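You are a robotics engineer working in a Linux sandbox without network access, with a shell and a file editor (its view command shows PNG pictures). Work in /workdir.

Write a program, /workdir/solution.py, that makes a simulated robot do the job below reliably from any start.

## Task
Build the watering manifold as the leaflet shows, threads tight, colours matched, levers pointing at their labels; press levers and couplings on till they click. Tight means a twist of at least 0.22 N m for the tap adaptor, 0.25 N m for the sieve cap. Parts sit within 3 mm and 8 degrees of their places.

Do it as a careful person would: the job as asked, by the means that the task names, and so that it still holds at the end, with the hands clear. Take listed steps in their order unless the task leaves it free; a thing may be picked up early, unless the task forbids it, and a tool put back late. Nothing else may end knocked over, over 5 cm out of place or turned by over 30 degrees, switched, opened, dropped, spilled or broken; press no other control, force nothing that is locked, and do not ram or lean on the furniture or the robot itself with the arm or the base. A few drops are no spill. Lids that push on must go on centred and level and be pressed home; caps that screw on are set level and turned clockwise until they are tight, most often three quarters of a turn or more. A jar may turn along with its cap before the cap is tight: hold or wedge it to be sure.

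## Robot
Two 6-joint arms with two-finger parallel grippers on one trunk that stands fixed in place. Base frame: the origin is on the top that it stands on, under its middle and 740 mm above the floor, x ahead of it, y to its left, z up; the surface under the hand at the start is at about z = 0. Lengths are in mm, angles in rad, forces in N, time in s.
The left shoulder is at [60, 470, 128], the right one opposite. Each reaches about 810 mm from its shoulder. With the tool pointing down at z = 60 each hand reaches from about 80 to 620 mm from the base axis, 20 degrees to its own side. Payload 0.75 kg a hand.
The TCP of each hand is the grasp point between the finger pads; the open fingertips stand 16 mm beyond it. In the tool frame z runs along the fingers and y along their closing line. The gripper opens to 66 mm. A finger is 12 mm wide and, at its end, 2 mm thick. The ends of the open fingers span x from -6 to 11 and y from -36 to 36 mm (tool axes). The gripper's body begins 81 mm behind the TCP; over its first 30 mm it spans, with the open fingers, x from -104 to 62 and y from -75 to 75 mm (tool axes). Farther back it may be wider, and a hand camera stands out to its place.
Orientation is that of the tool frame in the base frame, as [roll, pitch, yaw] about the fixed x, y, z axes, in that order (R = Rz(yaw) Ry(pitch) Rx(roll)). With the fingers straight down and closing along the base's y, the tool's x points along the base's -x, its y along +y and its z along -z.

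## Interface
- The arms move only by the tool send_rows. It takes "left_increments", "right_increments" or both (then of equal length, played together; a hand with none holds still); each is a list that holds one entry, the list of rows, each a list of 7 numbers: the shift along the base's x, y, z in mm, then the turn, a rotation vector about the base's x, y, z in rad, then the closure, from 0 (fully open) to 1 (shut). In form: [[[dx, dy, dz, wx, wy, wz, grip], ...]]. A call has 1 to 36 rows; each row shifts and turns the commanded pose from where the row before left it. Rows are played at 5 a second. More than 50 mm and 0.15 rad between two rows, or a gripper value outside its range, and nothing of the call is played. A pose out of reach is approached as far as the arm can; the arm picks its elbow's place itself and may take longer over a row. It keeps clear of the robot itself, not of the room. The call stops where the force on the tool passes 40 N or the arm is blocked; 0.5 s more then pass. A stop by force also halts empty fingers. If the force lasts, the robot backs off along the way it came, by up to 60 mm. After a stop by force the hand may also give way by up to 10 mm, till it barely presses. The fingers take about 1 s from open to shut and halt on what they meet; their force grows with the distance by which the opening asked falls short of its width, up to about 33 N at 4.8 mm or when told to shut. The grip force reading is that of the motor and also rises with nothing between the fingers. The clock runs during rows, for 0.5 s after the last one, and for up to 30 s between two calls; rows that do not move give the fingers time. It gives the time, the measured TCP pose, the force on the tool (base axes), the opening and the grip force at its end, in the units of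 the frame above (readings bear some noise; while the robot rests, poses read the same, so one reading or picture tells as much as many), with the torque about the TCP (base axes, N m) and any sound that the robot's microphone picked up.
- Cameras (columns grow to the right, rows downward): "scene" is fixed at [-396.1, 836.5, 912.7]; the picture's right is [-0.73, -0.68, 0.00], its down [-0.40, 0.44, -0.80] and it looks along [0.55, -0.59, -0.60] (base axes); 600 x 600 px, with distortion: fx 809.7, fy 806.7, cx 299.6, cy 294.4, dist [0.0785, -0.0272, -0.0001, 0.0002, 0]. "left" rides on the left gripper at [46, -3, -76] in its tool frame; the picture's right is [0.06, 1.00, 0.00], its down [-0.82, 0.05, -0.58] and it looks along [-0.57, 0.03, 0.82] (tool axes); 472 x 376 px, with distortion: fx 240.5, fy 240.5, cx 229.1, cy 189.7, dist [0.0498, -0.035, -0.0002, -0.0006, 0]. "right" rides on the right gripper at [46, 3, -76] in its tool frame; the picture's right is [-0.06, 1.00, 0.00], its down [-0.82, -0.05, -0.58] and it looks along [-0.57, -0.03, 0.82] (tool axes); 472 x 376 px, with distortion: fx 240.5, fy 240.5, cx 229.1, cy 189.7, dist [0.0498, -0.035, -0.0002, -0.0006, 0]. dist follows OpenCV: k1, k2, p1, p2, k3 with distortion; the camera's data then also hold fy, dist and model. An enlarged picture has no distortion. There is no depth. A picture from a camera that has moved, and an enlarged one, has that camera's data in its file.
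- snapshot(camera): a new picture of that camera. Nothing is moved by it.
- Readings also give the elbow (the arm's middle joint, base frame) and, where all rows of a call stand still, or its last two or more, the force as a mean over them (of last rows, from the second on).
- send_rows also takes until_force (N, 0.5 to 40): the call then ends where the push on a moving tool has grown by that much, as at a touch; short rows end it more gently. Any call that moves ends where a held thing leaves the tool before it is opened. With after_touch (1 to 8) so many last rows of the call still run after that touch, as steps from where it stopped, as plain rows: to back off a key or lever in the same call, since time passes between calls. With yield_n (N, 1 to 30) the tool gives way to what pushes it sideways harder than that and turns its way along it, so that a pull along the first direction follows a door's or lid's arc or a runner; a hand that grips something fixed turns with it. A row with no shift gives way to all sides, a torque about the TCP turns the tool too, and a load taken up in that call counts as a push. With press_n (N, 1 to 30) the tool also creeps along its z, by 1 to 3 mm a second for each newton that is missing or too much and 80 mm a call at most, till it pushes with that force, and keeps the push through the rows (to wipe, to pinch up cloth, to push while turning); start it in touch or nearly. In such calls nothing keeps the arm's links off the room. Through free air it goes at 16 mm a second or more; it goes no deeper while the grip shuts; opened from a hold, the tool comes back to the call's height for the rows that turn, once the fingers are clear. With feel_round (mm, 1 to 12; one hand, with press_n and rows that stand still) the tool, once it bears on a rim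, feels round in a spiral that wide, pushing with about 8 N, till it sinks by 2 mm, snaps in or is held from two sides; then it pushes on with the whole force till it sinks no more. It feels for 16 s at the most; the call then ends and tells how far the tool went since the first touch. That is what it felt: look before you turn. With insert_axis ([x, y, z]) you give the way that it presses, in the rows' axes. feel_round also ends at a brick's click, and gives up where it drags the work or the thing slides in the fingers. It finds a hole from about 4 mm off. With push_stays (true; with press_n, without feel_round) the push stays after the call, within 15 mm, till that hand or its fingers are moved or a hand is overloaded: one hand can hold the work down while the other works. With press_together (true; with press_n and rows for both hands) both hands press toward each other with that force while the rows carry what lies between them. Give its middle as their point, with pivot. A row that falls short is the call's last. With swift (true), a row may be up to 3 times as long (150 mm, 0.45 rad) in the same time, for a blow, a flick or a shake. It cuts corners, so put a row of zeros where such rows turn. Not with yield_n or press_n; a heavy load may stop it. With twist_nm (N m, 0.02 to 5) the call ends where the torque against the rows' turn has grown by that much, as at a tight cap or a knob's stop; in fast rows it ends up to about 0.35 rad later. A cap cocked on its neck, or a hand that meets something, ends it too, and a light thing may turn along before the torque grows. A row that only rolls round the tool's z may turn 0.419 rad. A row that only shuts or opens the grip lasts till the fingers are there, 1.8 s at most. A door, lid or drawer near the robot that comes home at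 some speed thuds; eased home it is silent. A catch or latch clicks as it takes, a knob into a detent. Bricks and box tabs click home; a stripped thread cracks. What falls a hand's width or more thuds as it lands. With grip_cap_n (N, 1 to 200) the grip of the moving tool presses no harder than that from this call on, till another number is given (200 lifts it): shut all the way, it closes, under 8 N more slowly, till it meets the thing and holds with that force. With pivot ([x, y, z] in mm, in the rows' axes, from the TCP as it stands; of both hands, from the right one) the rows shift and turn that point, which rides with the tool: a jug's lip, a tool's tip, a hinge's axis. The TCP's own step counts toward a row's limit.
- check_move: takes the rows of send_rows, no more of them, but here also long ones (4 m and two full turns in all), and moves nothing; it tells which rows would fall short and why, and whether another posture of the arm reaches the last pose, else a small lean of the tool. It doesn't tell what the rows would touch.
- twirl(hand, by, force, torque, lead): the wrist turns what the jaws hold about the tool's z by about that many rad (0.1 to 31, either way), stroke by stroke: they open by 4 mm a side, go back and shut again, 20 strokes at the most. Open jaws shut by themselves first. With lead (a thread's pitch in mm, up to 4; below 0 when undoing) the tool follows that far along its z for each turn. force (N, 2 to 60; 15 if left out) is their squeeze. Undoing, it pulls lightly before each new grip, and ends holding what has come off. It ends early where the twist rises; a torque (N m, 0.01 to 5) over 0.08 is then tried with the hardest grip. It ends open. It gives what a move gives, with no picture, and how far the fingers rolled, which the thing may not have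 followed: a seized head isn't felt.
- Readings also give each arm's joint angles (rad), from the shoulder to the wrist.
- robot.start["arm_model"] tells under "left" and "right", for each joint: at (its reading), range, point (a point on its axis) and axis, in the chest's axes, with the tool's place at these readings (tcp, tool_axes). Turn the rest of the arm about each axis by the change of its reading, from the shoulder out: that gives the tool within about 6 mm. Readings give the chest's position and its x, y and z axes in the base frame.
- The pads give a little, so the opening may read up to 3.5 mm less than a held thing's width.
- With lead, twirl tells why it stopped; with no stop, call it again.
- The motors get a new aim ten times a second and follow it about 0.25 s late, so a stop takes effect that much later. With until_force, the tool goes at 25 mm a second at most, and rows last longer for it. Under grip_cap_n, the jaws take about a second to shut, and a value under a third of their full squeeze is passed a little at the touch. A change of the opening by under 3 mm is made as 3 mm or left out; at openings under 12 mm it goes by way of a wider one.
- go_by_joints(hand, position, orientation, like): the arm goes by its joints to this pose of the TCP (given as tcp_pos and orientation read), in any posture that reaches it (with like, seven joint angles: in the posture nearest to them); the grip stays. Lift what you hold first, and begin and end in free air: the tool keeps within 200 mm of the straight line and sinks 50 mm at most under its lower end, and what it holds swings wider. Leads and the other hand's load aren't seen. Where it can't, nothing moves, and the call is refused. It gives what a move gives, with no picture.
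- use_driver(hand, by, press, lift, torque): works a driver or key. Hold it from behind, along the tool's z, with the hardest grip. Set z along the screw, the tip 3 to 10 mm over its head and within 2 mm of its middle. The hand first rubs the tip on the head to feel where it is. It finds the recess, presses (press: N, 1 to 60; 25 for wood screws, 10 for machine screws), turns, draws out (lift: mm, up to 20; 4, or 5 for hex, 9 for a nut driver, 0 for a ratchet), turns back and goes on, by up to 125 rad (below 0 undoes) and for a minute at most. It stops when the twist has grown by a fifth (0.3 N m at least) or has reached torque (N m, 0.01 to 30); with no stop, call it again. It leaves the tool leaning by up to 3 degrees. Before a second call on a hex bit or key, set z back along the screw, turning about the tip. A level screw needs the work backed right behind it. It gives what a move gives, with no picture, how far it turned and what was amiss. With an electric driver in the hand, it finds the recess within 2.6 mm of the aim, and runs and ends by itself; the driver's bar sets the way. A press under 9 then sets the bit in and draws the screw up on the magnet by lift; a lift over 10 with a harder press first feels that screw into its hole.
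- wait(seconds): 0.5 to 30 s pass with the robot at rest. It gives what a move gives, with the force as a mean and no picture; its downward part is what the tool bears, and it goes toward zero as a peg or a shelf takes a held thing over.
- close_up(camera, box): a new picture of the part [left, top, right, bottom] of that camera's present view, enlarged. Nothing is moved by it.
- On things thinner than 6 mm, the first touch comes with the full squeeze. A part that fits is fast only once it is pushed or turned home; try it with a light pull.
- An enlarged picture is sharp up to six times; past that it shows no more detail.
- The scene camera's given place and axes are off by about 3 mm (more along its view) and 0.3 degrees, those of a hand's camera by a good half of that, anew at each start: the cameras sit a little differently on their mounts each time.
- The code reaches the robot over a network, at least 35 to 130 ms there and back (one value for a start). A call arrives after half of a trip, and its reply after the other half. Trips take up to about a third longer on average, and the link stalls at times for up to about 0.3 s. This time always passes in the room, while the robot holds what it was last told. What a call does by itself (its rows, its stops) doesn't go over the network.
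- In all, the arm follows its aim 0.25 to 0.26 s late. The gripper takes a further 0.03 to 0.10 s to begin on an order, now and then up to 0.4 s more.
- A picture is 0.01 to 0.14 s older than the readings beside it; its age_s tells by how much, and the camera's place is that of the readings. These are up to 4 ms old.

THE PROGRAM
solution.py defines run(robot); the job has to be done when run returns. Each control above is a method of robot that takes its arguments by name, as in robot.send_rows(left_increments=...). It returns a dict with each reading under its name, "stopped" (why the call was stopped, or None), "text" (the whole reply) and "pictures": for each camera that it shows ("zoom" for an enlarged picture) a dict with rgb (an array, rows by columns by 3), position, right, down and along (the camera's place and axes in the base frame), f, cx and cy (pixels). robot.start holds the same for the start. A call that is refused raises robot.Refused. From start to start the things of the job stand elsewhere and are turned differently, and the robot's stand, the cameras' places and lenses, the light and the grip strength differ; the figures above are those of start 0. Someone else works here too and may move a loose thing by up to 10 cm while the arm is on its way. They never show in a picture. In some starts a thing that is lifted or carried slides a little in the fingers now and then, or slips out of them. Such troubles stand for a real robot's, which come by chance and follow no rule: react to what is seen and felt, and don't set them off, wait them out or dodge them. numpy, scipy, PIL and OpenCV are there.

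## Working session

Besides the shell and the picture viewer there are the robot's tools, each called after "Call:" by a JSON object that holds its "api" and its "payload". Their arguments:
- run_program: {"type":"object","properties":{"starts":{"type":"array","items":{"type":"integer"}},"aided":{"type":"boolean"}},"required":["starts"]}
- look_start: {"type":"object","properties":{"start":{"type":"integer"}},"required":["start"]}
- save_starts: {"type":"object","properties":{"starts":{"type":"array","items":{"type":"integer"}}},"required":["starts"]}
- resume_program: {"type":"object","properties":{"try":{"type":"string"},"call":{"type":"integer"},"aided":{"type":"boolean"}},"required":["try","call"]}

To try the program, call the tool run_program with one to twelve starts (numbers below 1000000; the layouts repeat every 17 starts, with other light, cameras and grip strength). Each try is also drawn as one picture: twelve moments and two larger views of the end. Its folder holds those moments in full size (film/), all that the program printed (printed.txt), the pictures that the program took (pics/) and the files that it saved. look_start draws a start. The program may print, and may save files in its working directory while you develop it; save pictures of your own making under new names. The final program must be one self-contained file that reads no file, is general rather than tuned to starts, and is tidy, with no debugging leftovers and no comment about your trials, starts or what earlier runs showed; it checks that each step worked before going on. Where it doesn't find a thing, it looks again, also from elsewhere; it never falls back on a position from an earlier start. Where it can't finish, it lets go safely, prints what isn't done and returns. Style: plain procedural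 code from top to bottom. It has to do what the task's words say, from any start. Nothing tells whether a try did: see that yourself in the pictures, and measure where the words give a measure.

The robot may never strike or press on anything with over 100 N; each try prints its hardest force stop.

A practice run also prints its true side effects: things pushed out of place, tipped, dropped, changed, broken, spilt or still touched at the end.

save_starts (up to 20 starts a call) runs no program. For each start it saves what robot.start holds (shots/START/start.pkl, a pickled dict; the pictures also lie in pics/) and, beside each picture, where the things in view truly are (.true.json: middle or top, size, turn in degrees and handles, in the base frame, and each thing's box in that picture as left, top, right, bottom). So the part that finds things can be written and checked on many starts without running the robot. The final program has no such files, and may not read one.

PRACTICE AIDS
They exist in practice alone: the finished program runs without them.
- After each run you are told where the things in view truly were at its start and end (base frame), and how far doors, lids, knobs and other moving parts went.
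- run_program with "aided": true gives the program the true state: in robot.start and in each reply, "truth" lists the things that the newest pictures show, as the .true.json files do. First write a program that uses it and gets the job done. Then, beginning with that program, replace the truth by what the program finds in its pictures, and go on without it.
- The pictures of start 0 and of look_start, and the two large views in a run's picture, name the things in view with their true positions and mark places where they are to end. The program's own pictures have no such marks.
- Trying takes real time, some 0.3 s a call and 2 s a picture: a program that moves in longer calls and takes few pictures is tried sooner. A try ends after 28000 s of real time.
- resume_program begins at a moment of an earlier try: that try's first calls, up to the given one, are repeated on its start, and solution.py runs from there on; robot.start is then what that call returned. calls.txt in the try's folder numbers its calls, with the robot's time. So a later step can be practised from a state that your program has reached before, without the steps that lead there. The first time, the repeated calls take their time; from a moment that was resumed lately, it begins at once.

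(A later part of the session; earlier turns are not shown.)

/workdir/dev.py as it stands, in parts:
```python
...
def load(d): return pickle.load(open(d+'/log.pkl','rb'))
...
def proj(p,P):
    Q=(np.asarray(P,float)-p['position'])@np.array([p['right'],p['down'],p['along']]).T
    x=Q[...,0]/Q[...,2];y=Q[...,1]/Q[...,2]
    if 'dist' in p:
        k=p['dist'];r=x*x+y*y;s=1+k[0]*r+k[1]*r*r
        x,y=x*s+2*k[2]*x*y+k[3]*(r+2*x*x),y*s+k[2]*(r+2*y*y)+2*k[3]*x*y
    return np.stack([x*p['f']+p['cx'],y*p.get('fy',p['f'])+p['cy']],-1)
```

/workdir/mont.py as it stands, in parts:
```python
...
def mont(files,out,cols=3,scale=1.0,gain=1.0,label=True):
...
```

```bash
cd /workdir && cat shapes_dev.py && cat devlog.py && cat dev.py && cat mont.py && cat k1.py && cat g7.py
```

```text
exec(open('src/a_head.py').read()); exec(open('src/c_vision.py').read())
HUES={"red":(-28,20,.45,.65),"orange":(-67,-30,.55,.75),"yellow":(-102,-70,.62,.85),"blue":(110,165,.25,.45),"green":(-170,-112,.12,.3),"brass":(-95,-50,.25,.5)}
SHADES={"white":(1.15,9),"grey":(.5,2.2),"black":(0,.68),"mesh":(.6,2.2)}
GB=dict(xb=39.3,xf=-114,yl=221.7,yr=-137,lx=-105,lh=8,lw=28,bw=19.7,byl=201.5,byr=-122.3,bt=47.2,br=7,nr=13.4,oz=64.5,ori=8.5,bigy=177.5,bigr=22,bigz=81.3,bigi=16.3,cw=9.5,ct=29,cr=6,dr=13.7,dz=33,sh=3.6,sz=42,sc=1,sx=-65,pitch=65,sxb=30,sxf=-80,syl=212.5,syr=-129,sr=4,b0=12,c0=10,bz=11,bz0=0,bigr2=22)
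def board(g):
    S=[block('board',(g['xf'],g['yr'],g['bz0']),(g['xb'],g['yl'],g['bz'])),block('green',(-g['bw'],g['byr'],g['b0']),(g['bw'],g['byl'],g['bt']),g['br']),
       turned('green',[(g['bz'],g['bigr2']),(g['bigz'],g['bigr'])],0,g['bigy']),turned('bore',[(g['bigz'],g['bigi']),(g['bigz']+.05,g['bigi'])],0,g['bigy'])]
    S.append(solid('unknown',[(13*np.cos(a),y,28+13*np.sin(a)) for a in np.arange(12)*np.pi/6 for y in (200,214)]+[(9*np.cos(a),236,28+9*np.sin(a)) for a in np.arange(12)*np.pi/6]))
    for i,c in enumerate(COLOURS):
        y=(1.5-i)*g['pitch'];h=g['sh'];k=h-g['sc']
        S+=[block(c,(g['lx']-g['lh'],y-g['lw'],g['bz']),(g['lx']+g['lh'],y+g['lw'],g['bz']+.1)),turned('green',[(40,g['nr']),(g['oz'],g['nr'])],0,y),turned('bore',[(g['oz'],g['ori']),(g['oz']+.05,g['ori'])],0,y),
            block('green',(g['sx'],y-g['cw'],g['c0']),(0,y+g['cw'],g['ct']),g['cr']),turned('green',[(g['bz'],g['dr']),(g['dz'],g['dr'])],g['sx'],y),
            solid('brass',[(g['sx']+a*r,y+b*r,z) for a in(-1,1) for b in(-1,1) for r,z in((h,g['dz']),(h,g['sz']-g['sc']),(k,g['sz']))])]
    for a in('sxb','sxf'):
        for b in('syl','syr'): S.append(turned('grey',[(g['bz'],g['sr']),(g['bz']+.6,g['sr'])],g[a],g[b],16))
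    return S
def fingers(w):
    return [solid('unknown',[(x,s*y,z) for x,y,z in [(-9,w/2-2,19),(13,w/2-2,19),(-9,w/2+6,19),(13,w/2+6,19),(-22,w/2-2,-70),(26,w/2-2,-70),(-22,w/2+35,-70),(26,w/2+35,-70)]]) for s in(-1,1)]
def show(view,items,sc=1):
    im=np.clip(view['rgb'],0,255).astype(np.uint8).copy()
    if sc!=1: im=cv2.resize(im,None,fx=sc,fy=sc,interpolation=cv2.INTER_CUBIC)
    for P,col in items:
        for u in (project(view,P)+.5)*sc-.5:
            if abs(u).max()<4000: cv2.circle(im,(int(u[0]*8),int(u[1]*8)),7,col,-1,cv2.LINE_AA,3)
    return im
def refine(make,g,names,cases,passes=3,prior=3.):
    """cases: dicts view, place, others, spread, about"""
    g=dict(g)
    for it in range(passes):
        S=make(g);D=[make({**g,n:g[n]+.05}) for n in names];A=np.eye(len(names))/prior**2;b=np.zeros(len(names));sh=[]
        for c in cases:
            v=c['view'];c['place'],s,_=fit(v,S,c['place'],c['others'],c['spread'],c.get('about'));sh.append(s);c['share']=s
            P,N,C,O=outline(v,S,c['place'],c['others'])
            if len(P)<12 or s<.3: continue
            u=project(v,P);off,ok=find_edges(v,u,N,C,4. if it<passes-1 else 3.)
            def sup(S,pl):
                r=np.zeros(len(P))
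                for o in np.unique(O):
                    q=apply(pl,S[o]['points']);r[O==o]=(N[O==o]@project(v,q).T).max(1)
                return r
            r0=sup(S,c['place']);ok&=abs(r0-(u*N).sum(1))<.5
            J=np.array([(sup(d,c['place'])-r0)/.05 for d in D]).T
            ab=c.get('about',c['place'])
            K=np.array([(sup(S,ab@pose(e[:3],turn(e[3:]))@inverse(ab)@c['place'])-r0)/1e-3 for e in np.eye(6)*1e-3]).T
            w=ok/(1+(off/1.5)**2)
            H=K.T@(K*w[:,None])+np.diag(np.maximum(c['spread'],1e-5)**-2.);JK=J.T@(K*w[:,None])
            A+=J.T@(J*w[:,None])-JK@np.linalg.solve(H,JK.T);b+=J.T@(w*off)-JK@np.linalg.solve(H,K.T@(w*off))
        d=np.linalg.solve(A,b)
        for n,e in zip(names,d): g[n]=round(float(g[n]+np.clip(e,-1.5,1.5)),2)
        print('share',np.mean(sh).round(3),'step',abs(d).max().round(2))
    return g

class _Log:
    def __init__(s, robot):
        s.r = robot; s.start = robot.start; s.Refused = robot.Refused; s.log = []; s.n = 0
        s.log.append(('start', {}, s.strip(robot.start), None))
    def strip(s, r):
        o = {k: v for k, v in r.items() if k != 'pictures'}
        o['pictures'] = {c: {k: v for k, v in p.items() if k != 'rgb'} for c, p in r.get('pictures', {}).items()}
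        return o
    def __getattr__(s, name):
        def f(**kw):
            r = getattr(s.r, name)(**kw); s.n += 1
            s.log.append((name, kw, s.strip(r), dict(TAG)))
            for c, p in r.get('pictures', {}).items():
                import cv2
                cv2.imwrite('p%04d.png' % s.n, p['rgb'][:, :, ::-1])
            return r
        return f
    def save(s):
        import pickle
        pickle.dump(s.log, open('log.pkl', 'wb'))
TAG = {}
def run(robot):
    L = _Log(robot)
    try:
        main(L)
    finally:
        L.save()
import numpy as np, pickle, cv2
from scipy.spatial.transform import Rotation as Ro
from scipy.optimize import least_squares
np.set_printoptions(precision=3,suppress=True,linewidth=170)
def load(d): return pickle.load(open(d+'/log.pkl','rb'))
def pic(d,log,i):
    c,p=list(log[i][2]['pictures'].items())[0]; p=dict(p); p['rgb']=cv2.imread(f'{d}/p{i:04d}.png')[:,:,::-1].copy(); return p
def proj(p,P):
    Q=(np.asarray(P,float)-p['position'])@np.array([p['right'],p['down'],p['along']]).T
    x=Q[...,0]/Q[...,2];y=Q[...,1]/Q[...,2]
    if 'dist' in p:
        k=p['dist'];r=x*x+y*y;s=1+k[0]*r+k[1]*r*r
        x,y=x*s+2*k[2]*x*y+k[3]*(r+2*x*x),y*s+k[2]*(r+2*y*y)+2*k[3]*x*y
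    return np.stack([x*p['f']+p['cx'],y*p.get('fy',p['f'])+p['cy']],-1)
import sys
from PIL import Image, ImageDraw
def mont(files,out,cols=3,scale=1.0,gain=1.0,label=True):
    ims=[Image.open(f).convert('RGB') if isinstance(f,str) else Image.fromarray(f) for f in files]
    if gain!=1: ims=[i.point(lambda v:min(255,int(255*(v/255)**(1/gain)))) for i in ims]
    w=max(i.width for i in ims);h=max(i.height for i in ims)
    w=int(w*scale);h=int(h*scale)
    W=Image.new('RGB',(w*min(cols,len(ims)),h*((len(ims)+cols-1)//cols)))
    for k,i in enumerate(ims):
        i=i.resize((int(i.width*scale),int(i.height*scale)),Image.LANCZOS)
        if label and isinstance(files[k],str): ImageDraw.Draw(i).text((3,3),files[k].split('/')[-1],fill=(0,255,255))
        W.paste(i,((k%cols)*w,(k//cols)*h))
    W.save(out)
if __name__=='__main__':
    mont(sys.argv[5:],sys.argv[1],int(sys.argv[2]),float(sys.argv[3]),float(sys.argv[4]))
from dev import *
from shapes_dev import *
def chain(m,st):
    k=[0,1,3,4,5,6];C=pose(st['chest position'],np.array(st['chest axes']).T)
    return dict(at=np.array(m['at'])[k],point=apply(C,np.array(m['point'])[k]),axis=unit(np.array(m['axis'])[k]@C[:3,:3].T),tool=C@pose(m['tcp'],Ro.from_matrix(np.array(m['tool_axes']).T).as_matrix()))
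def fk(c,q):
    T=np.eye(4)
    for j in range(6):
        R=turn(c['axis'][j]*(q[j]-c['at'][j]));T=T@pose(c['point'][j]-R@c['point'][j],R)
    return T@c['tool']
def ik(c,T,q):
    def f(q):
        A=fk(c,q);return np.r_[A[:3,3]-T[:3,3],200*turn_of(A[:3,:3]@T[:3,:3].T)]
    return least_squares(f,q).x
def rd(r,h): return pose(r[h+'_tcp_pos'],Ro.from_euler('xyz',r[h+'_orientation']).as_matrix())
def jq(r,h): return np.array(r[h+'_joint angles'])[[0,1,3,4,5,6]]
if __name__=='__main__':
  for s in (0,1):
    log=load(f'runs/004_start{s}');st=log[0][2];C={h:chain(st['arm_model'][h],st) for h in HANDS}
    for h in HANDS:
        last=jq(st,h)
        for n,kw,r,t in log[1:]:
            if n=='send_rows' and t['h']==h:
                q=jq(r,h);T=rd(r,h);A=fk(C[h],q);qc=ik(C[h],pose(t['p'],t['R']),q)
                print(h[0],(A[:3,3]-T[:3,3]).round(1),'dq',(qc-last).round(2),'lag',((qc-q)*1000).round(),'F',r[h+'_ft_force'],r[h+'_moment']);last=q
        if s==1:break
from k1 import *
cs=pickle.load(open('g6.pkl','rb'))
def frames(c,q):
    T=np.eye(4);P=[];A=[]
    for j in range(6):
        P.append(apply(T,c['point'][j]));A.append(T[:3,:3]@c['axis'][j])
        R=turn(c['axis'][j]*(q[j]-c['at'][j]));T=T@pose(c['point'][j]-R@c['point'][j],R)
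    return T@c['tool'],np.array(P),np.array(A)
def grav(c,q):
    T,P,A=frames(c,q)
    M=[(1,.8,P[1]*.3+P[2]*.7),(2,.4,P[2]*.6+P[4]*.4),(3,.4,P[2]*.15+P[4]*.85),(4,.15,apply(T,[0,0,-160])),(5,.55,apply(T,[-8,0,-95]))]
    return np.array([sum(m*9.81e-3*np.cross(p-P[j],-Z)@A[j] for k,m,p in M if k>=j) for j in range(6)])
D={}
for s in (0,5,7,9):
    st=load(f'runs/008_start{s}')[0][2];C={h:chain(st['arm_model'][h],st) for h in HANDS};rows=[];last={h:jq(st,h) for h in HANDS};sg={}
    for c in cs:
        if c['s']!=s: continue
        h=c['h'];T0=c['about'];T,P,A=frames(C[h],c['q'])
        if not c['zoom']: sg[h]=np.clip((c['q']-last[h])/.01,-1,1);last[h]=c['q']
        J=np.vstack([np.cross(A,T[:3,3]-P).T,A.T]);R=T0[:3,:3];W=np.kron(np.eye(2),R)
        E=c['pl0']@inverse(c['place'])@T0;e=np.r_[E[:3,3]-T0[:3,3],turn_of(E[:3,:3]@R.T)]
        cov=W@np.linalg.inv(c['info'])@W.T+np.diag([.3,.3,.3,.0012,.0012,.0012])**2
        d=T0[:3,3]-c['pl0'][:3,3];Bd=np.eye(6);Bd[:3,3:]=np.cross(np.eye(3),d).T
        tau=J.T@np.r_[np.array(c['st'][h+'_ft_force'])*1e-3,np.array(c['st'][h+'_moment'])]
        g=grav(C[h],c['q'])
        rows.append(dict(h=h,e=e,L=np.linalg.cholesky(np.linalg.inv(cov)).T,B=Bd,F=dict(off=J,mount=W,grav=J*g,gsign=J*np.tanh(g/.05),back=J*sg[h],tau=J*tau,scale=J*(c['q']-[1,.5,1,0,1.5,0]),sin=J*np.sin(c['q']),cos=J*np.cos(c['q'])),R=R,zoom=c['zoom']))
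    D[s]=rows
PR=dict(off=[.03]*6,mount=[2,2,2,.004,.004,.004],grav=[.001,.01,.01,.03,.03,.03],gsign=[.005]*6,back=[.005]*6,tau=[.01,.01,.01,.03,.03,.03],scale=[.02]*6,sin=[.02]*6,cos=[.02]*6)
def run(names,verbose=False,pr=PR):
    tot=[];n=6*len(names);E=[]
    for s,rows in D.items():
        A=[];b=[]
        for r in rows:
            M=np.zeros((6,6+2*n));M[:,:6]=r['B'];k=6+n*(r['h']=='right');M[:,k:k+n]=np.hstack([r['F'][m] for m in names]);r['M']=M
            A.append(r['L']@M);b.append(r['L']@r['e'])
        A=np.vstack(A);b=np.concatenate(b);p=np.r_[3,3,1,.0005,.0005,.005,np.tile(np.concatenate([pr[m] for m in names]),2)]
        x=np.linalg.solve(A.T@A+np.diag(p**-2.),A.T@b);tot.append(np.mean((A@x-b)**2))
        for r in rows:
            d=r['e']-r['M']@x;E.append(np.r_[d[:3]+np.cross(d[3:],r['R']@[0,0,120]),np.degrees(d[3:])])
        if verbose:
            print(s,'board',x[:6])
            for i,h in enumerate(HANDS): print('  ',h[0],{m:(x[6+n*i+6*j:][:6]*(1000 if m!='mount' else np.r_[1,1,1,1e3,1e3,1e3])).round(1).tolist() for j,m in enumerate(names)})
    print(names,np.round(tot,2),np.std(E,0))
if __name__=='__main__':
  for nm in (['off'],['off','mount'],['off','mount','grav'],['off','mount','gsign'],['off','mount','back'],['off','mount','tau'],['off','mount','scale'],['off','mount','grav','back'],['off','mount','grav','gsign','back','tau','scale']): run(nm)
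  run(['off','mount'],True,{**PR,'mount':[5,5,5,.03,.03,.03]})
  run(['off','mount','grav','back'],True)
```

View /workdir/start0/pics/000_scene.png

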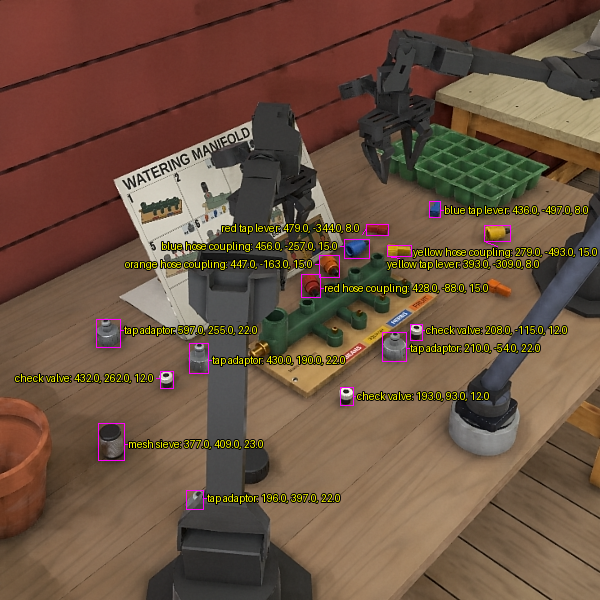

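```bash
cd /workdir && export OMP_NUM_THREADS=1 OPENBLAS_NUM_THREADS=1 && ls runs runs/003_start9/pics runs/006_start6 | head -120 && cat e3.py && cat e4.py && python3 mont.py v/m1.png 6 0.42 1.2 runs/006_start6/p00{15,16,17,18,19,20,21,22,23,24,25,26,27,28,29,30,31}.png
```

```text
runs:
002_start9
003_start9
004_start0
004_start1
004_start4
004_start5
004_start7
004_start9
005_start13
005_start3
005_start6
006_start6
007_start9
008_start0
008_start5
008_start7
008_start9

runs/003_start9/pics:
000_left.json
000_left.png
000_right.json
000_right.png
000_scene.json
000_scene.png
003_scene.json
003_scene.png
004_zoom.json
004_zoom.png
005_zoom.json
005_zoom.png
006_zoom.json
006_zoom.png
007_zoom.json
007_zoom.png
008_zoom.json
008_zoom.png
009_zoom.json
009_zoom.png
010_zoom.json
010_zoom.png
012_zoom.json
012_zoom.png
014_zoom.json
014_zoom.png
016_zoom.json
016_zoom.png
019_zoom.json
019_zoom.png
021_zoom.json
021_zoom.png
024_zoom.json
024_zoom.png
026_zoom.json
026_zoom.png
029_zoom.json
029_zoom.png
031_zoom.json
031_zoom.png
033_zoom.json
033_zoom.png
035_zoom.json
035_zoom.png

runs/006_start6:
calls.txt
film
film.png
log.pkl
p0005.png
p0006.png
p0007.png
p0008.png
p0009.png
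p0010.png
p0011.png
p0012.png
p0013.png
p0014.png
p0015.png
p0016.png
p0017.png
p0018.png
p0019.png
p0020.png
p0021.png
p0022.png
p0023.png
p0024.png
p0025.png
p0026.png
p0027.png
p0028.png
p0029.png
p0030.png
p0031.png
pics
printed.txt
solution.py
import numpy as np, cv2
from scipy.spatial.transform import Rotation as Ro
def main(robot):
    st=dict(robot.start);h='left'
    cmd=np.array(st[h+'_tcp_pos'])
    def rows(R,tag='',**kw):
        nonlocal cmd
        R=[list(map(float,r))+[0]*(7-len(r)) for r in R]
        r=robot.send_rows(left_increments=[R],**kw);cmd=cmd+np.array(R)[:,:3].sum(0)
        print(tag,'t %.1f'%r['time'],np.array(R)[:,:3].sum(0).round(1),'off',(np.array(r[h+'_tcp_pos'])-cmd).round(1),r[h+'_orientation'],r[h+'_ft_force'],r['stopped'] or '')
        return r
    rows([(np.array([330,150,150])-cmd)/6]*6)
    for i in range(2): rows([[0,0,0]],'zero')
    r=robot.wait(seconds=3);print(np.array(r[h+'_tcp_pos'])-cmd)
    for d in ([2,0,0],[-2,0,0],[0,0,-2],[0,0,2]):
        for i in range(6): rows([d])
    for d in ([0,0,-30],[0,0,30],[30,0,0],[-30,0,0],[0,30,0],[0,-30,0]):
        rows([d],'fast');rows([[0,0,0]]*2,'zero')
    for d in ([0,0,-30],[0,0,30],[30,0,0],[-30,0,0],[0,30,0],[0,-30,0]):
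        rows([np.array(d)/10]*10,'slow')
    for k in range(4):
        d=np.random.default_rng(k).normal(0,15,3);rows([d],'jump')
        A=[np.zeros(3)]+[np.array([a,-a,a])*(-1)**i for i,a in enumerate([8,7,6,5,4,3,2,1])]+[np.zeros(3)]
        rows(list(np.diff(A,axis=0)),'dither')
"""Builds the watering manifold of the leaflet: sieve, cap, valves, adaptors, levers, couplings.

Lengths are in mm and angles in rad. A pose is a 4 x 4 matrix in the base frame. Everything is found
by fitting simple solid models to the pictures; the board also serves to calibrate the two arms.
"""
import cv2
import numpy as np
from scipy.optimize import least_squares
from scipy.spatial import ConvexHull
from scipy.spatial.transform import Rotation

HANDS = ("left", "right")
SIDE = {"left": 1, "right": -1}
OTHER = {"left": "right", "right": "left"}
COLOURS = ("red", "yellow", "blue", "orange")
X, Y, Z = np.eye(3)
DOWN = np.diag([-1.0, 1.0, -1.0])


# ---------------------------------------------------------------- poses

def turn(vector):
    return cv2.Rodrigues(np.asarray(vector, float))[0]


def turn_of(matrix):
    return Rotation.from_matrix(matrix[:3, :3]).as_rotvec()


def pose(place=(0, 0, 0), axes=np.eye(3)):
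    matrix = np.eye(4)
    matrix[:3, :3], matrix[:3, 3] = axes, place
    return matrix


def inverse(matrix):
    return pose(-matrix[:3, :3].T @ matrix[:3, 3], matrix[:3, :3].T)


def apply(matrix, points):
    return np.asarray(points, float) @ matrix[:3, :3].T + matrix[:3, 3]


def shifted(matrix, shift):
    return pose(matrix[:3, 3] + shift, matrix[:3, :3])


def heading(vector):
    return np.arctan2(vector[1], vector[0])


def length(vector):
    return float(np.linalg.norm(vector))


def unit(vectors):
    return vectors / np.maximum(np.linalg.norm(vectors, axis=-1, keepdims=True), 1e-9)


def wrapped(angle):
    return (angle + np.pi) % (2 * np.pi) - np.pi


def solid(colour, points):
    """A convex body: its corners, and its faces as planes."""
    points = np.array(points, float)
    planes = np.unique(ConvexHull(points).equations.round(4), axis=0)
    middle = (points.min(0) + points.max(0)) / 2
    return {"colour": colour, "points": points, "planes": planes, "middle": middle,
            "radius": np.linalg.norm(points - middle, axis=1).max()}


def turned(colour, profile, x=0.0, y=0.0, sides=40):
    """A round body about z from (height, radius) pairs."""
    angles = np.arange(sides) * 2 * np.pi / sides
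    return solid(colour, [(x + r * np.cos(a), y + r * np.sin(a), z) for z, r in profile for a in angles])


def block(colour, low, high, rounding=0.0):
    """A box, with its edges rounded."""
    low, high = np.array(low) + rounding, np.array(high) - rounding
    arc = unit(np.array([(i, j, 3 - i - j) for i in range(4) for j in range(4 - i)], float)) if rounding else np.zeros((1, 3))
    signs = [np.array((i, j, k)) for i in (-1, 1) for j in (-1, 1) for k in (-1, 1)]
    return solid(colour, np.vstack([np.where(s > 0, high, low) + rounding * s * arc for s in signs]))

def chain(m,st):
    k=[0,1,3,4,5,6];C=pose(st['chest position'],np.array(st['chest axes']).T)
    return dict(at=np.array(m['at'])[k],point=apply(C,np.array(m['point'])[k]),axis=unit(np.array(m['axis'])[k]@C[:3,:3].T),tool=C@pose(m['tcp'],Ro.from_matrix(np.array(m['tool_axes']).T).as_matrix()))
def fk(c,q):
    T=np.eye(4)
    for j in range(6):
        R=turn(c['axis'][j]*(q[j]-c['at'][j]));T=T@pose(c['point'][j]-R@c['point'][j],R)
    return T@c['tool']
def ik(c,T,q):
    def f(q):
        A=fk(c,q);return np.r_[A[:3,3]-T[:3,3],200*turn_of(A[:3,:3]@T[:3,:3].T)]
    return least_squares(f,q).x
def rd(r,h): return pose(r[h+'_tcp_pos'],Ro.from_euler('xyz',r[h+'_orientation']).as_matrix())
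def jq(r,h): return np.array(r[h+'_joint angles'])[[0,1,3,4,5,6]]
Ro=Rotation
def main(robot):
    st=dict(robot.start);C={h:chain(st['arm_model'][h],st) for h in HANDS}
    cmd={h:rd(st,h) for h in HANDS}
    for h in HANDS: cmd[h][:3,:3]=DOWN
    def go(h,T,g=0):
        d=T[:3,3]-cmd[h][:3,3]; w=turn_of(T[:3,:3]@cmd[h][:3,:3].T)
        n=int(max(length(d)/35,length(w)/0.12))+1
        cmd[h]=T; TAG.update(h=h,T=T)
        r=robot.send_rows(**{h+'_increments':[[list(d/n)+list(w/n)+[g]]*n+[[0]*6+[g]]]})
        st.update(r)
        if r['stopped']: print(r['stopped']); cmd[h]=rd(st,h)
    go('right',pose([300,-500,330],DOWN));go('left',pose([300,500,330],DOWN))
    B={0:(357.3,-94.5,0),1:(360.5,-96.3,0),4:(309.9,-131.2,0),5:(360.5,3.7,0),7:(311,62,.006),9:(363,-94.6,0)}
    b=np.array(B[{337:0,356:9}.get(round(robot.start['left_tcp_pos'][0]),None) if 0 else START(robot)])
    rng=np.random.default_rng(int(robot.start['left_tcp_pos'][0]*10))
    for h in HANDS:
        k=0
        while k<26:
            t=b+[rng.uniform(-70,-10),rng.uniform(-90,170),30]
            lean=rng.normal(0,.05,2) if k<16 else rng.normal(0,.3,2)
            R=turn([*lean,0])@turn(Z*rng.uniform(-1.4,1.4))@DOWN
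            v=R@unit(np.array([-.3,0,1]));p=t-v*rng.uniform(150,330)-R@[46,0,-76]
            T=pose(p,R)
            if not(125<p[2]<300 and 170<p[0]<b[0]+10 and p[1]*SIDE[h]>-60):continue
            if apply(T,[[-104,75,-81],[-104,-75,-81]])[:,2].min()<150:continue
            q=ik(C[h],T,jq(st,h))
            if abs(fk(C[h],q)-T).max()>.01 or q[2]<.3 or abs(q[5])>2.8 or not .5<q[4]<2.1 or length(turn_of(R@cmd[h][:3,:3].T))>2:continue
            go(h,T);k+=1
            robot.close_up(camera=h,box=[0,0,472,376])
            if k%4==0: robot.close_up(camera=h,box=[118,20,354,208])
        go(h,shifted(cmd[h],Z*40));go(h,pose([300,SIDE[h]*500,330],DOWN))
def START(robot):
    d={0: [337.4, 102.0, 245.8], 1: [349.3, 47.6, 247.6], 4: [269.0, 104.6, 285.0], 5: [310.1, 168.8, 246.7], 7: [328.1, 466.7, 278.1], 9: [355.9, 298.5, 269.3]}
    return min(d,key=lambda s:length(np.array(d[s])-robot.start['left_tcp_pos']))
```

View /workdir/v/m1.png

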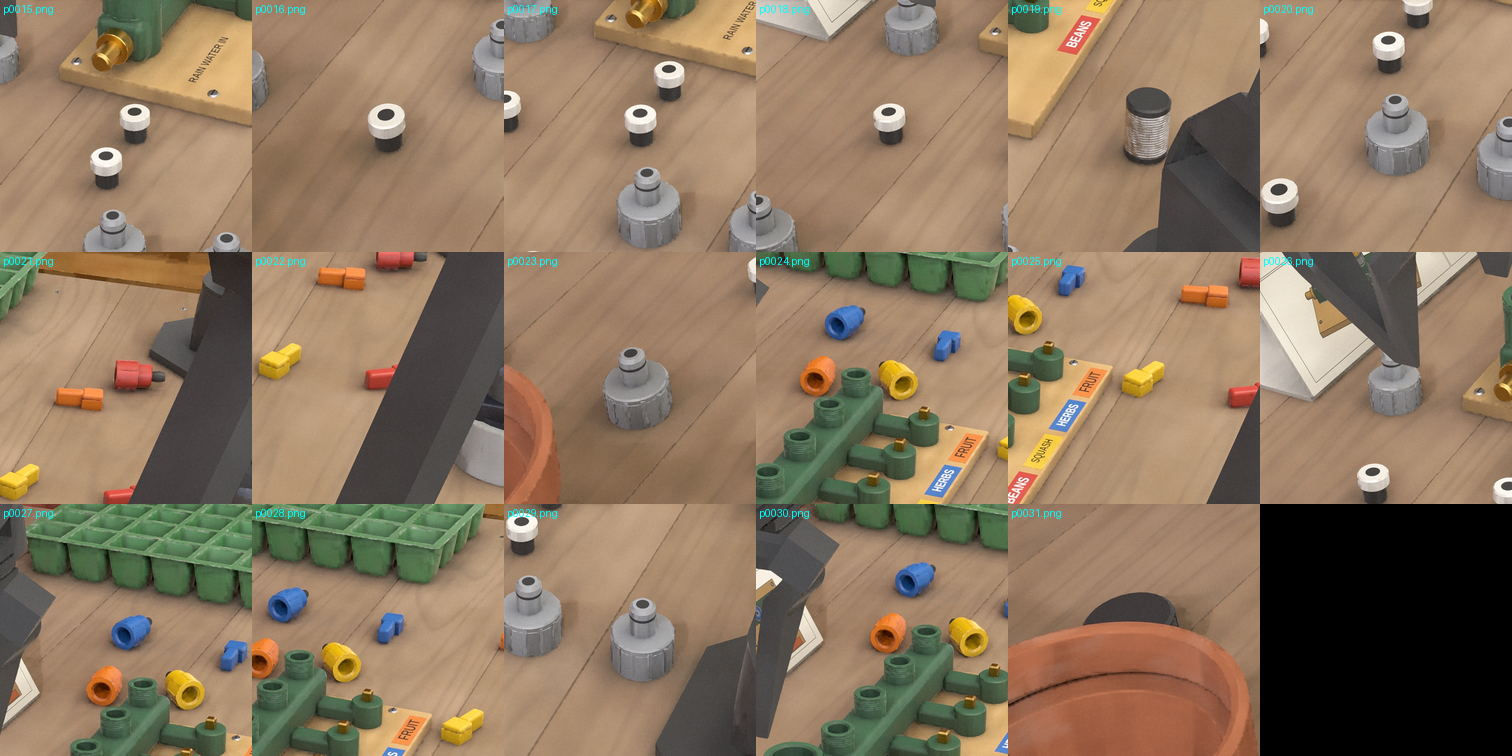

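```bash
cd /workdir && export OMP_NUM_THREADS=1 OPENBLAS_NUM_THREADS=1 && python3 mont.py v/m1.png 4 0.8 1.2 runs/003_start9/pics/0{12,14,16,19,21,24,26,29,31,33,35}_zoom.png runs/003_start9/pics/000_left.png && python3 -c "
import json
t=json.load(open('shots/9/pics/000_scene.true.json')) if __import__('os').path.exists('shots/9/pics/000_scene.true.json') else None
print(t)
"; ls shots/9 shots/9/pics
```

```text
{'time_s': 0.0, 'things': [{'name': 'check valve', 'centre': [469.0, 238.0, 12.0], 'size': [21.0, 21.0, 23.0], 'yaw': -24.0, 'tilt': 0, 'foot_top_z': [0.0, 23.0], 'box': [207, 215, 218, 227]}, {'name': 'check valve', 'centre': [455.0, 78.0, 12.0], 'size': [21.0, 21.0, 23.0], 'yaw': 117.0, 'tilt': 0, 'foot_top_z': [0.0, 23.0], 'box': [276, 242, 286, 254]}, {'name': 'check valve', 'centre': [199.0, 314.0, 12.0], 'size': [21.0, 21.0, 23.0], 'yaw': -160.0, 'tilt': 0, 'foot_top_z': [0.0, 23.0], 'box': [126, 319, 138, 331]}, {'name': 'check valve', 'centre': [143.0, 130.0, 12.0], 'size': [21.0, 21.0, 23.0], 'yaw': -177.0, 'tilt': 0, 'foot_top_z': [0.0, 23.0], 'box': [201, 373, 212, 384]}, {'name': 'mesh sieve', 'centre': [386.0, 325.0, 23.0], 'size': [31.0, 31.0, 46.0], 'yaw': 149.0, 'tilt': 0, 'foot_top_z': [0.0, 46.0], 'box': [150, 231, 170, 252]}, {'name': 'tap adaptor', 'centre': [360.0, 218.0, 22.0], 'size': [38.0, 38.0, 43.0], 'yaw': 35.0, 'tilt': 0, 'foot_top_z': [0.0, 43.0], 'box': [194, 259, 214, 279]}, {'name': 'red hose coupling', 'centre': [268.0, -484.0, 15.0], 'size': [30.0, 30.0, 50.0], 'yaw': -81.0, 'tilt': 90, 'foot_top_z': [0.0, 30.0], 'box': [509, 405, 539, 423]}, {'name': 'red tap lever', 'centre': [429.0, -309.0, 8.0], 'size': [20.0, 46.0, 16.0], 'yaw': 133.0, 'tilt': 0, 'foot_top_z': [0.0, 16.0], 'box': [446, 302, 465, 326]}, {'name': 'tap adaptor',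 'centre': [567.0, 347.0, 22.0], 'size': [38.0, 38.0, 43.0], 'yaw': -94.0, 'tilt': 0, 'foot_top_z': [0.0, 43.0], 'box': [173, 159, 192, 180]}, {'name': 'yellow hose coupling', 'centre': [339.0, -331.0, 15.0], 'size': [30.0, 30.0, 50.0], 'yaw': 25.0, 'tilt': 90, 'foot_top_z': [0.0, 30.0], 'box': [447, 345, 466, 371]}, {'name': 'yellow tap lever', 'centre': [445.0, -104.0, 8.0], 'size': [20.0, 46.0, 16.0], 'yaw': -104.0, 'tilt': 0, 'foot_top_z': [0.0, 16.0], 'box': [354, 266, 370, 288]}, {'name': 'tap adaptor', 'centre': [209.0, 182.0, 22.0], 'size': [38.0, 38.0, 43.0], 'yaw': 112.0, 'tilt': 0, 'foot_top_z': [0.0, 43.0], 'box': [184, 330, 205, 351]}, {'name': 'blue hose coupling', 'centre': [215.0, -23.0, 15.0], 'size': [30.0, 30.0, 50.0], 'yaw': -125.0, 'tilt': 90, 'foot_top_z': [0.0, 30.0], 'box': [277, 354, 300, 379]}, {'name': 'blue tap lever', 'centre': [338.0, -409.0, 8.0], 'size': [20.0, 46.0, 16.0], 'yaw': -3.0, 'tilt': 0, 'foot_top_z': [0.0, 16.0], 'box': [479, 361, 505, 377]}, {'name': 'tap adaptor', 'centre': [93.0, 311.0, 22.0], 'size': [38.0, 38.0, 43.0], 'yaw': 26.0, 'tilt': 0, 'foot_top_z': [0.0, 43.0], 'box': [101, 365, 125, 385]}, {'name': 'orange hose coupling', 'centre': [193.0, -109.0, 15.0], 'size': [30.0, 30.0, 50.0], 'yaw': -108.0, 'tilt': 90, 'foot_top_z': [0.0, 30.0], 'box': [313, 378, 340, 401]}]}
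shots/9:
pics
start.pkl

shots/9/pics:
000_left.json
000_left.png
000_left.true.json
000_right.json
000_right.png
000_right.true.json
000_scene.json
000_scene.png
000_scene.true.json
```

View /workdir/v/m1.png

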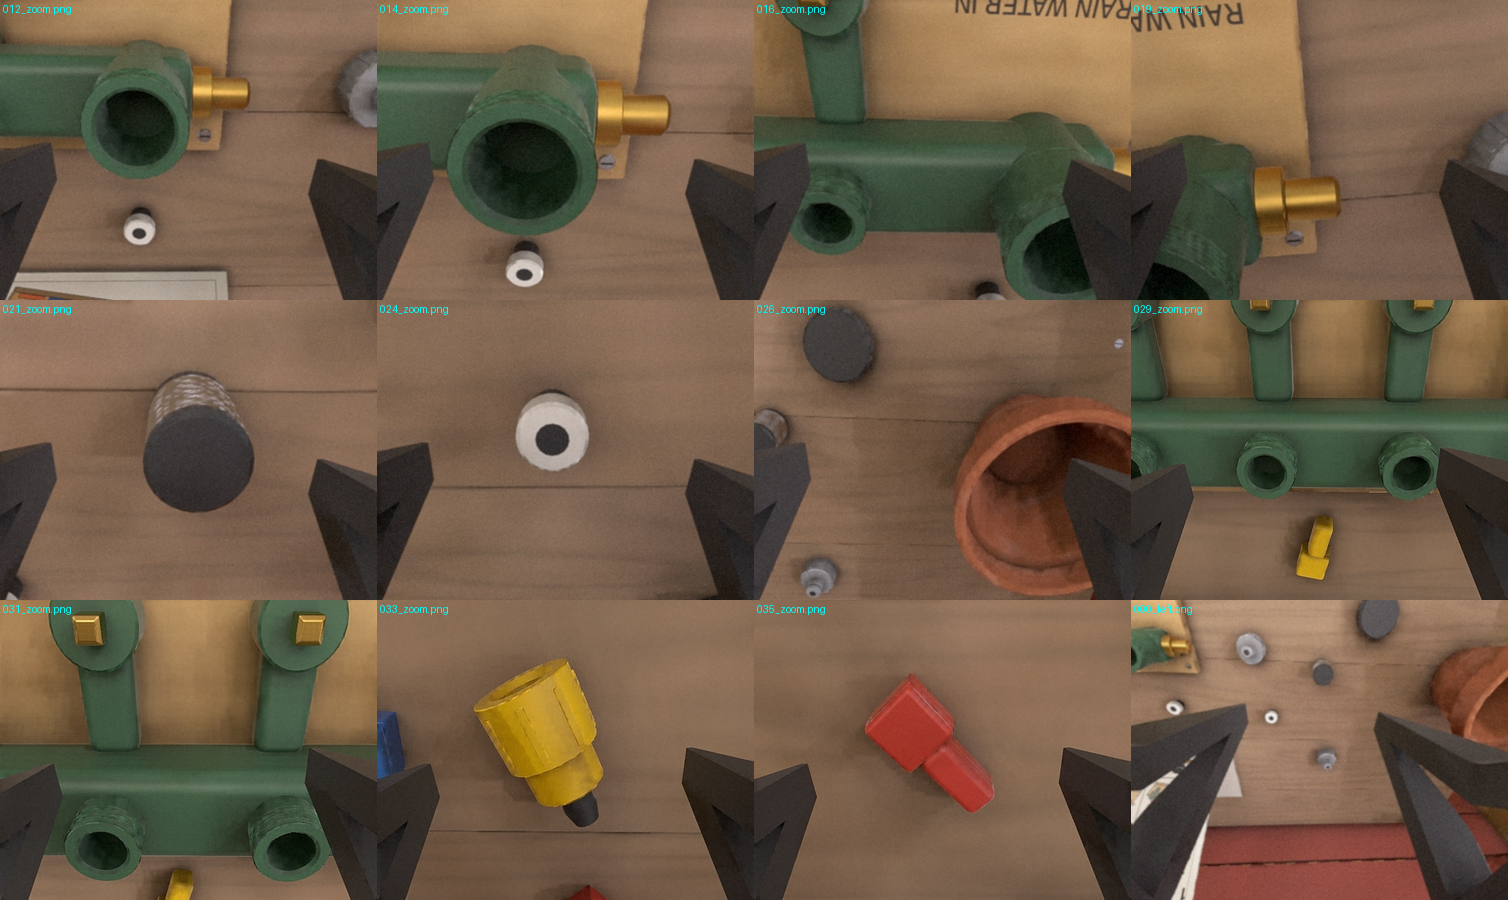

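```bash
cd /workdir && export OMP_NUM_THREADS=1 OPENBLAS_NUM_THREADS=1 && python3 -c "
import pickle,json,glob,collections
for s in (0,7):
  st=pickle.load(open(f'shots/{s}/start.pkl','rb'))
  for h in ('left','right'):
    print(s,h,st['arm_model'][h])
  print(st['chest position'],st['chest axes'])
names=collections.defaultdict(list)
for s in range(17):
  for f in glob.glob(f'shots/{s}/pics/*.true.json'):
    for t in json.load(open(f))['things']:
        n=t['name']
        if not any(k in n for k in ('valve','adaptor','lever','coupling','mesh sieve')): names[n].append((s,t['centre'],t['size'],t['yaw']))
for n,v in names.items():
    print(n)
    seen=set()
    for x in v:
        if x[0] not in seen: print('   ',x); seen.add(x[0])
"; cat g3.py | head -60
```

```text
0 left {'at': [0.92502, 0.39741, 0.0, 0.95888, 0.00017, 1.8031, 0.91804], 'range': [[-3.05433, 3.05433], [-1.81514, 1.22173], [0.0, 0.0], [0.03491, 3.10669], [-3.05433, 3.05433], [-1.8326, 2.19911], [-3.05433, 3.05433]], 'point': [[60.0, 470.0, -48.0], [60.0, 470.0, 0.0], [60.0, 470.0, 0.0], [162.9, 333.4, 253.6], [280.5, 177.4, 296.2], [339.3, 99.3, 317.5], [338.2, 100.8, 212.7]], 'axis': [[0.0, 0.0, -1.0], [0.7986, 0.6018, 0.0], [0.0, 0.0, 0.0], [0.7986, 0.6018, 0.0], [-0.588, 0.7803, -0.2128], [0.7987, 0.6018, -0.0001], [0.0108, -0.0142, 0.9998]], 'slides': [False, False, False, False, False, False, False], 'tcp': [337.2, 102.2, 117.8], 'tool_axes': [[-0.9999, 0.0061, 0.0101], [0.0063, 0.9999, 0.0141], [-0.01, 0.0142, -0.9998]]}
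0 right {'at': [0.88453, 0.17558, 0.0, 1.17635, -0.00192, 1.8038, 0.8793], 'range': [[-3.05433, 3.05433], [-1.81514, 1.22173], [0.0, 0.0], [0.03491, 3.10669], [-3.05433, 3.05433], [-1.8326, 2.19911], [-3.05433, 3.05433]], 'point': [[60.0, -470.0, -48.0], [60.0, -470.0, 0.0], [60.0, -470.0, 0.0], [130.3, -384.1, 285.0], [254.0, -233.1, 328.5], [315.9, -157.6, 350.2], [315.1, -158.8, 245.4]], 'axis': [[0.0, 0.0, 1.0], [-0.7736, 0.6336, 0.0], [0.0, 0.0, 0.0], [-0.7736, 0.6336, 0.0], [0.6185, 0.7552, 0.2171], [-0.7734, 0.6339, -0.0018], [-0.0075, -0.012, -0.9999]], 'slides': [False, False, False, False, False, False, False], 'tcp': [314.5, -160.0, 150.4], 'tool_axes': [[-1.0, -0.004, 0.0068], [-0.0041, 0.9999, -0.012], [-0.0067, -0.012, -0.9999]]}
[0.0, 0.1, 128.1] [[1.0, -0.0004, 0.0], [0.0004, 1.0, 0.0], [0.0, 0.0, 1.0]]
7 left {'at': [0.01152, -0.281, 0.0, 1.70117, 0.00122, 1.73381, 0.01222], 'range': [[-3.05433, 3.05433], [-1.81514, 1.22173], [0.0, 0.0], [0.03491, 3.10669], [-3.05433, 3.05433], [-1.8326, 2.19911], [-3.05433, 3.05433]], 'point': [[60.0, 470.0, -48.0], [60.0, 470.0, 0.0], [60.0, 470.0, 0.0], [34.0, 470.3, 304.8], [231.8, 468.0, 334.8], [330.6, 466.9, 349.8], [329.3, 466.8, 245.1]], 'axis': [[0.0, 0.0, -1.0], [0.0116, 0.9999, 0.0], [0.0, 0.0, 0.0], [0.0116, 0.9999, 0.0], [-0.9886, 0.0114, -0.1501], [0.0117, 0.9999, -0.0013], [0.0124, 0.0011, 0.9999]], 'slides': [False, False, False, False, False, False, False], 'tcp': [328.2, 466.7, 150.1], 'tool_axes': [[-0.9999, -0.0012, 0.0116], [-0.0012, 1.0, -0.0011], [-0.0116, -0.0011, -0.9999]]}
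7 right {'at': [0.00209, -0.06597, 0.0, 1.73049, -0.00035, 1.49138, -0.00349], 'range': [[-3.05433, 3.05433], [-1.81514, 1.22173], [0.0, 0.0], [0.03491, 3.10669], [-3.05433, 3.05433], [-1.8326, 2.19911], [-3.05433, 3.05433]], 'point': [[60.0, -470.0, -48.0], [60.0, -470.0, 0.0], [60.0, -470.0, 0.0], [99.6, -469.9, 303.3], [298.7, -469.5, 284.6], [398.3, -469.3, 275.3], [396.8, -469.3, 170.5]], 'axis': [[0.0, 0.0, 1.0], [-0.0021, 1.0, 0.0], [0.0, 0.0, 0.0], [-0.0021, 1.0, 0.0], [0.9956, 0.0021, -0.0935], [-0.0021, 1.0, -0.0003], [-0.0142, -0.0003, -0.9999]], 'slides': [False, False, False, False, False, False, False], 'tcp': [395.5, -469.4, 75.5], 'tool_axes': [[-0.9999, -0.0049, 0.0134], [-0.0049, 1.0, -0.0003], [-0.0134, -0.0003, -0.9999]]}
[-0.2, 0.0, 128.0] [[1.0, 0.0, 0.0], [0.0, 1.0, 0.0], [0.0, 0.0, 1.0]]
from g2 import *
B={9:(364.2,-97.5,0),0:(357.8,-92.7,0),4:(311.8,-130,0)}
def findb(p):
    c=p['chroma'];a=c[...,0]-c[...,1];b=c[...,2]-c[...,1]
    cls=[a<-.12,(a>.8)&(b>-.45),(b<-.85)&(a<.4)&(a>0),(b>.25)&(a<-.1),(a>.45)&(b<-.6)]
    pts=[[(x,y,50) for x in(-12,0,12) for y in range(-110,200,10)]+[(x,(1.5-i)*65,28) for x in range(-74,-20,6) for i in range(4)]]
    for i in range(4): pts.append([(-106+x,(1.5-i)*65+y,10) for x in(-4,4) for y in range(-22,23,4)])
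    X,Y=np.meshgrid(np.arange(280,400,2.),np.arange(-200,150,2.));S=0
    for m,P in zip(cls,pts):
        m=cv2.GaussianBlur(m.astype(np.float32),(0,0),2)
        for q in P:
            v=proj(p,np.stack([X+q[0],Y+q[1],0*X+q[2]],-1)).astype(np.float32);S=S+cv2.remap(m,v[...,0],v[...,1],cv2.INTER_LINEAR)
    k=S.argmax();return X.flat[k],Y.flat[k],0
S=[0,1,4,5,7,9];pics={}
for s in S:
    d=f'runs/004_start{s}';log=load(d);p=pic(d,log,4);prep(p,1.2);pics[s]=p
    if s not in B: B[s]=findb(p)
names=[k for k in G if k not in('sz','sh')]
x=np.r_[[G[k] for k in names],np.concatenate([list(B[s])+[0]*6 for s in S])];n=len(names)
def cam(x,j):
    t=x[n+9*j:][:9];return tobf(moved(pics[S[j]],t[3:]*[1,1,1,.001,.001,.001]),t[:3]*[1,1,.001])
for rng in[10,8,6,5,4,3,3,2,2]:
    P,T,N=model({**G,**dict(zip(names,x))});O=[search(cam(x,j),P,T,rng) for j in range(len(S))]
    def f(x):
        P,T,N=model({**G,**dict(zip(names,x))})
        return np.concatenate([((proj(cam(x,j),P[ok])-q[ok])*m[ok]).sum(1) for j,(q,m,ok) in enumerate(O)]+[x[n+9*j+3:][:6]/[3,3,3,4,4,4]*.5 for j in range(len(S))]+[[(x[names.index('bz')]-10)*.3]])
    s=least_squares(f,x,loss='cauchy',f_scale=max(.4,rng/5),max_nfev=15);x=s.x
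    print(rng,np.mean(abs(s.fun)<.7))
g={k:round(float(v),2) for k,v in zip(names,x)};print(g);print(x[n:].reshape(-1,9))
P,T,N=model({**G,**g})
mont([draw(cam(x,j),P) for j in range(6)],'v/a.png',3,1)
```

```bash
cd /workdir && export OMP_NUM_THREADS=1 OPENBLAS_NUM_THREADS=1 && cat > t.py <<'E'
from dev import *
from mont import mont
ims=[]
for s in range(17):
    st=pickle.load(open(f'shots/{s}/start.pkl','rb'));p=st['pictures']['scene']
    Xs,Ys=np.meshgrid(np.arange(800,-100,-4.),np.arange(900,-900,-4.),indexing='ij')
    v=proj(p,np.stack([Xs,Ys,0*Xs],-1)).astype(np.float32)
    im=cv2.remap(np.asarray(p['rgb']),v[...,0],v[...,1],cv2.INTER_LINEAR)
    for x in range(0,800,200): cv2.line(im,(0,(800-x)//4),(5,(800-x)//4),(0,255,255))
    for y in range(-800,900,200):
        for x in range(0,800,200): cv2.circle(im,((900-y)//4,(800-x)//4),1,(0,255,255),-1)
    cv2.putText(im,str(s),(3,14),0,.5,(255,255,0),1)
    ims.append(im)
mont(ims,'v/m1.png',3,1.1,1.2)
E
python3 t.py
```

```text
(no output)
```

View /workdir/v/m1.png

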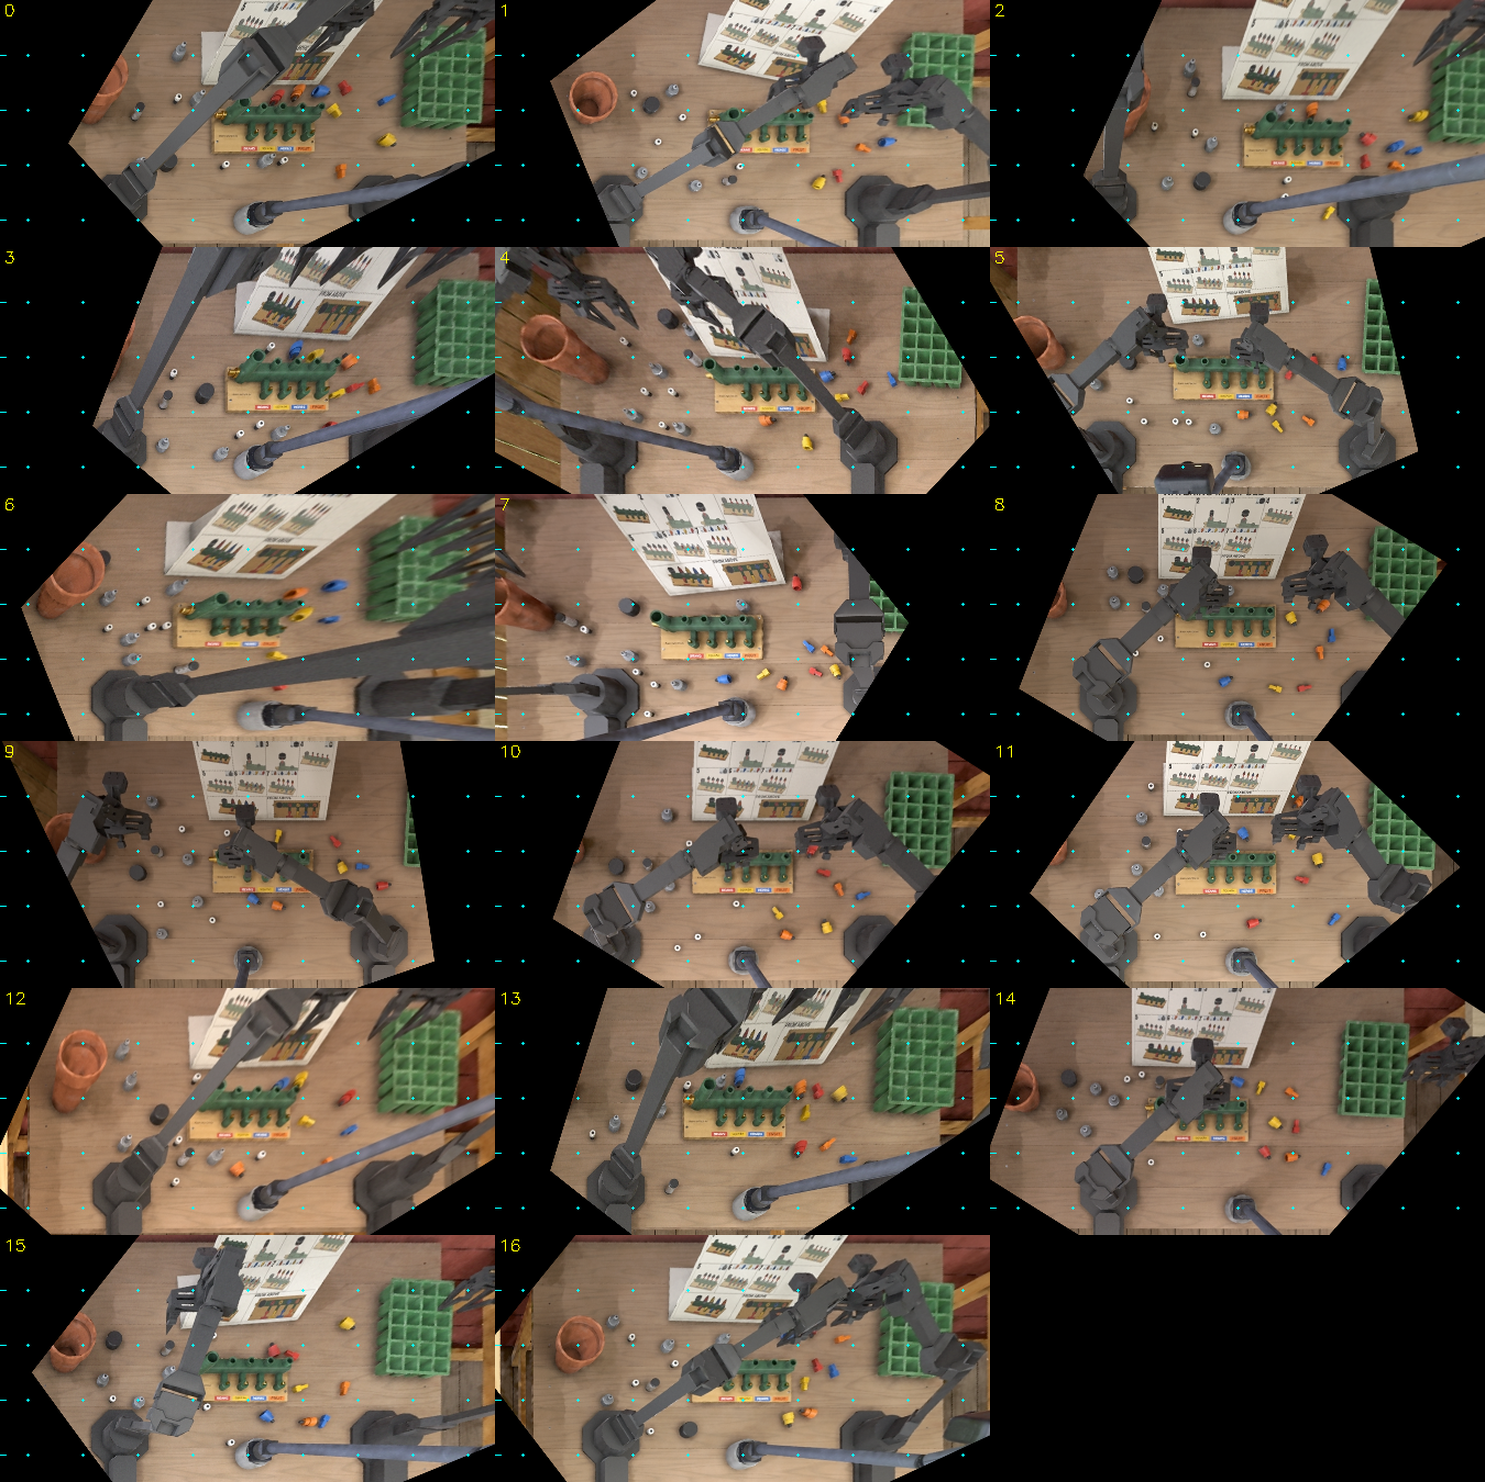

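```bash
cd /workdir && export OMP_NUM_THREADS=1 OPENBLAS_NUM_THREADS=1 && python3 mont.py v/m1.png 2 1.25 1.2 runs/004_start1/p0004.png runs/004_start4/p0004.png
```

```text
(no output)
```

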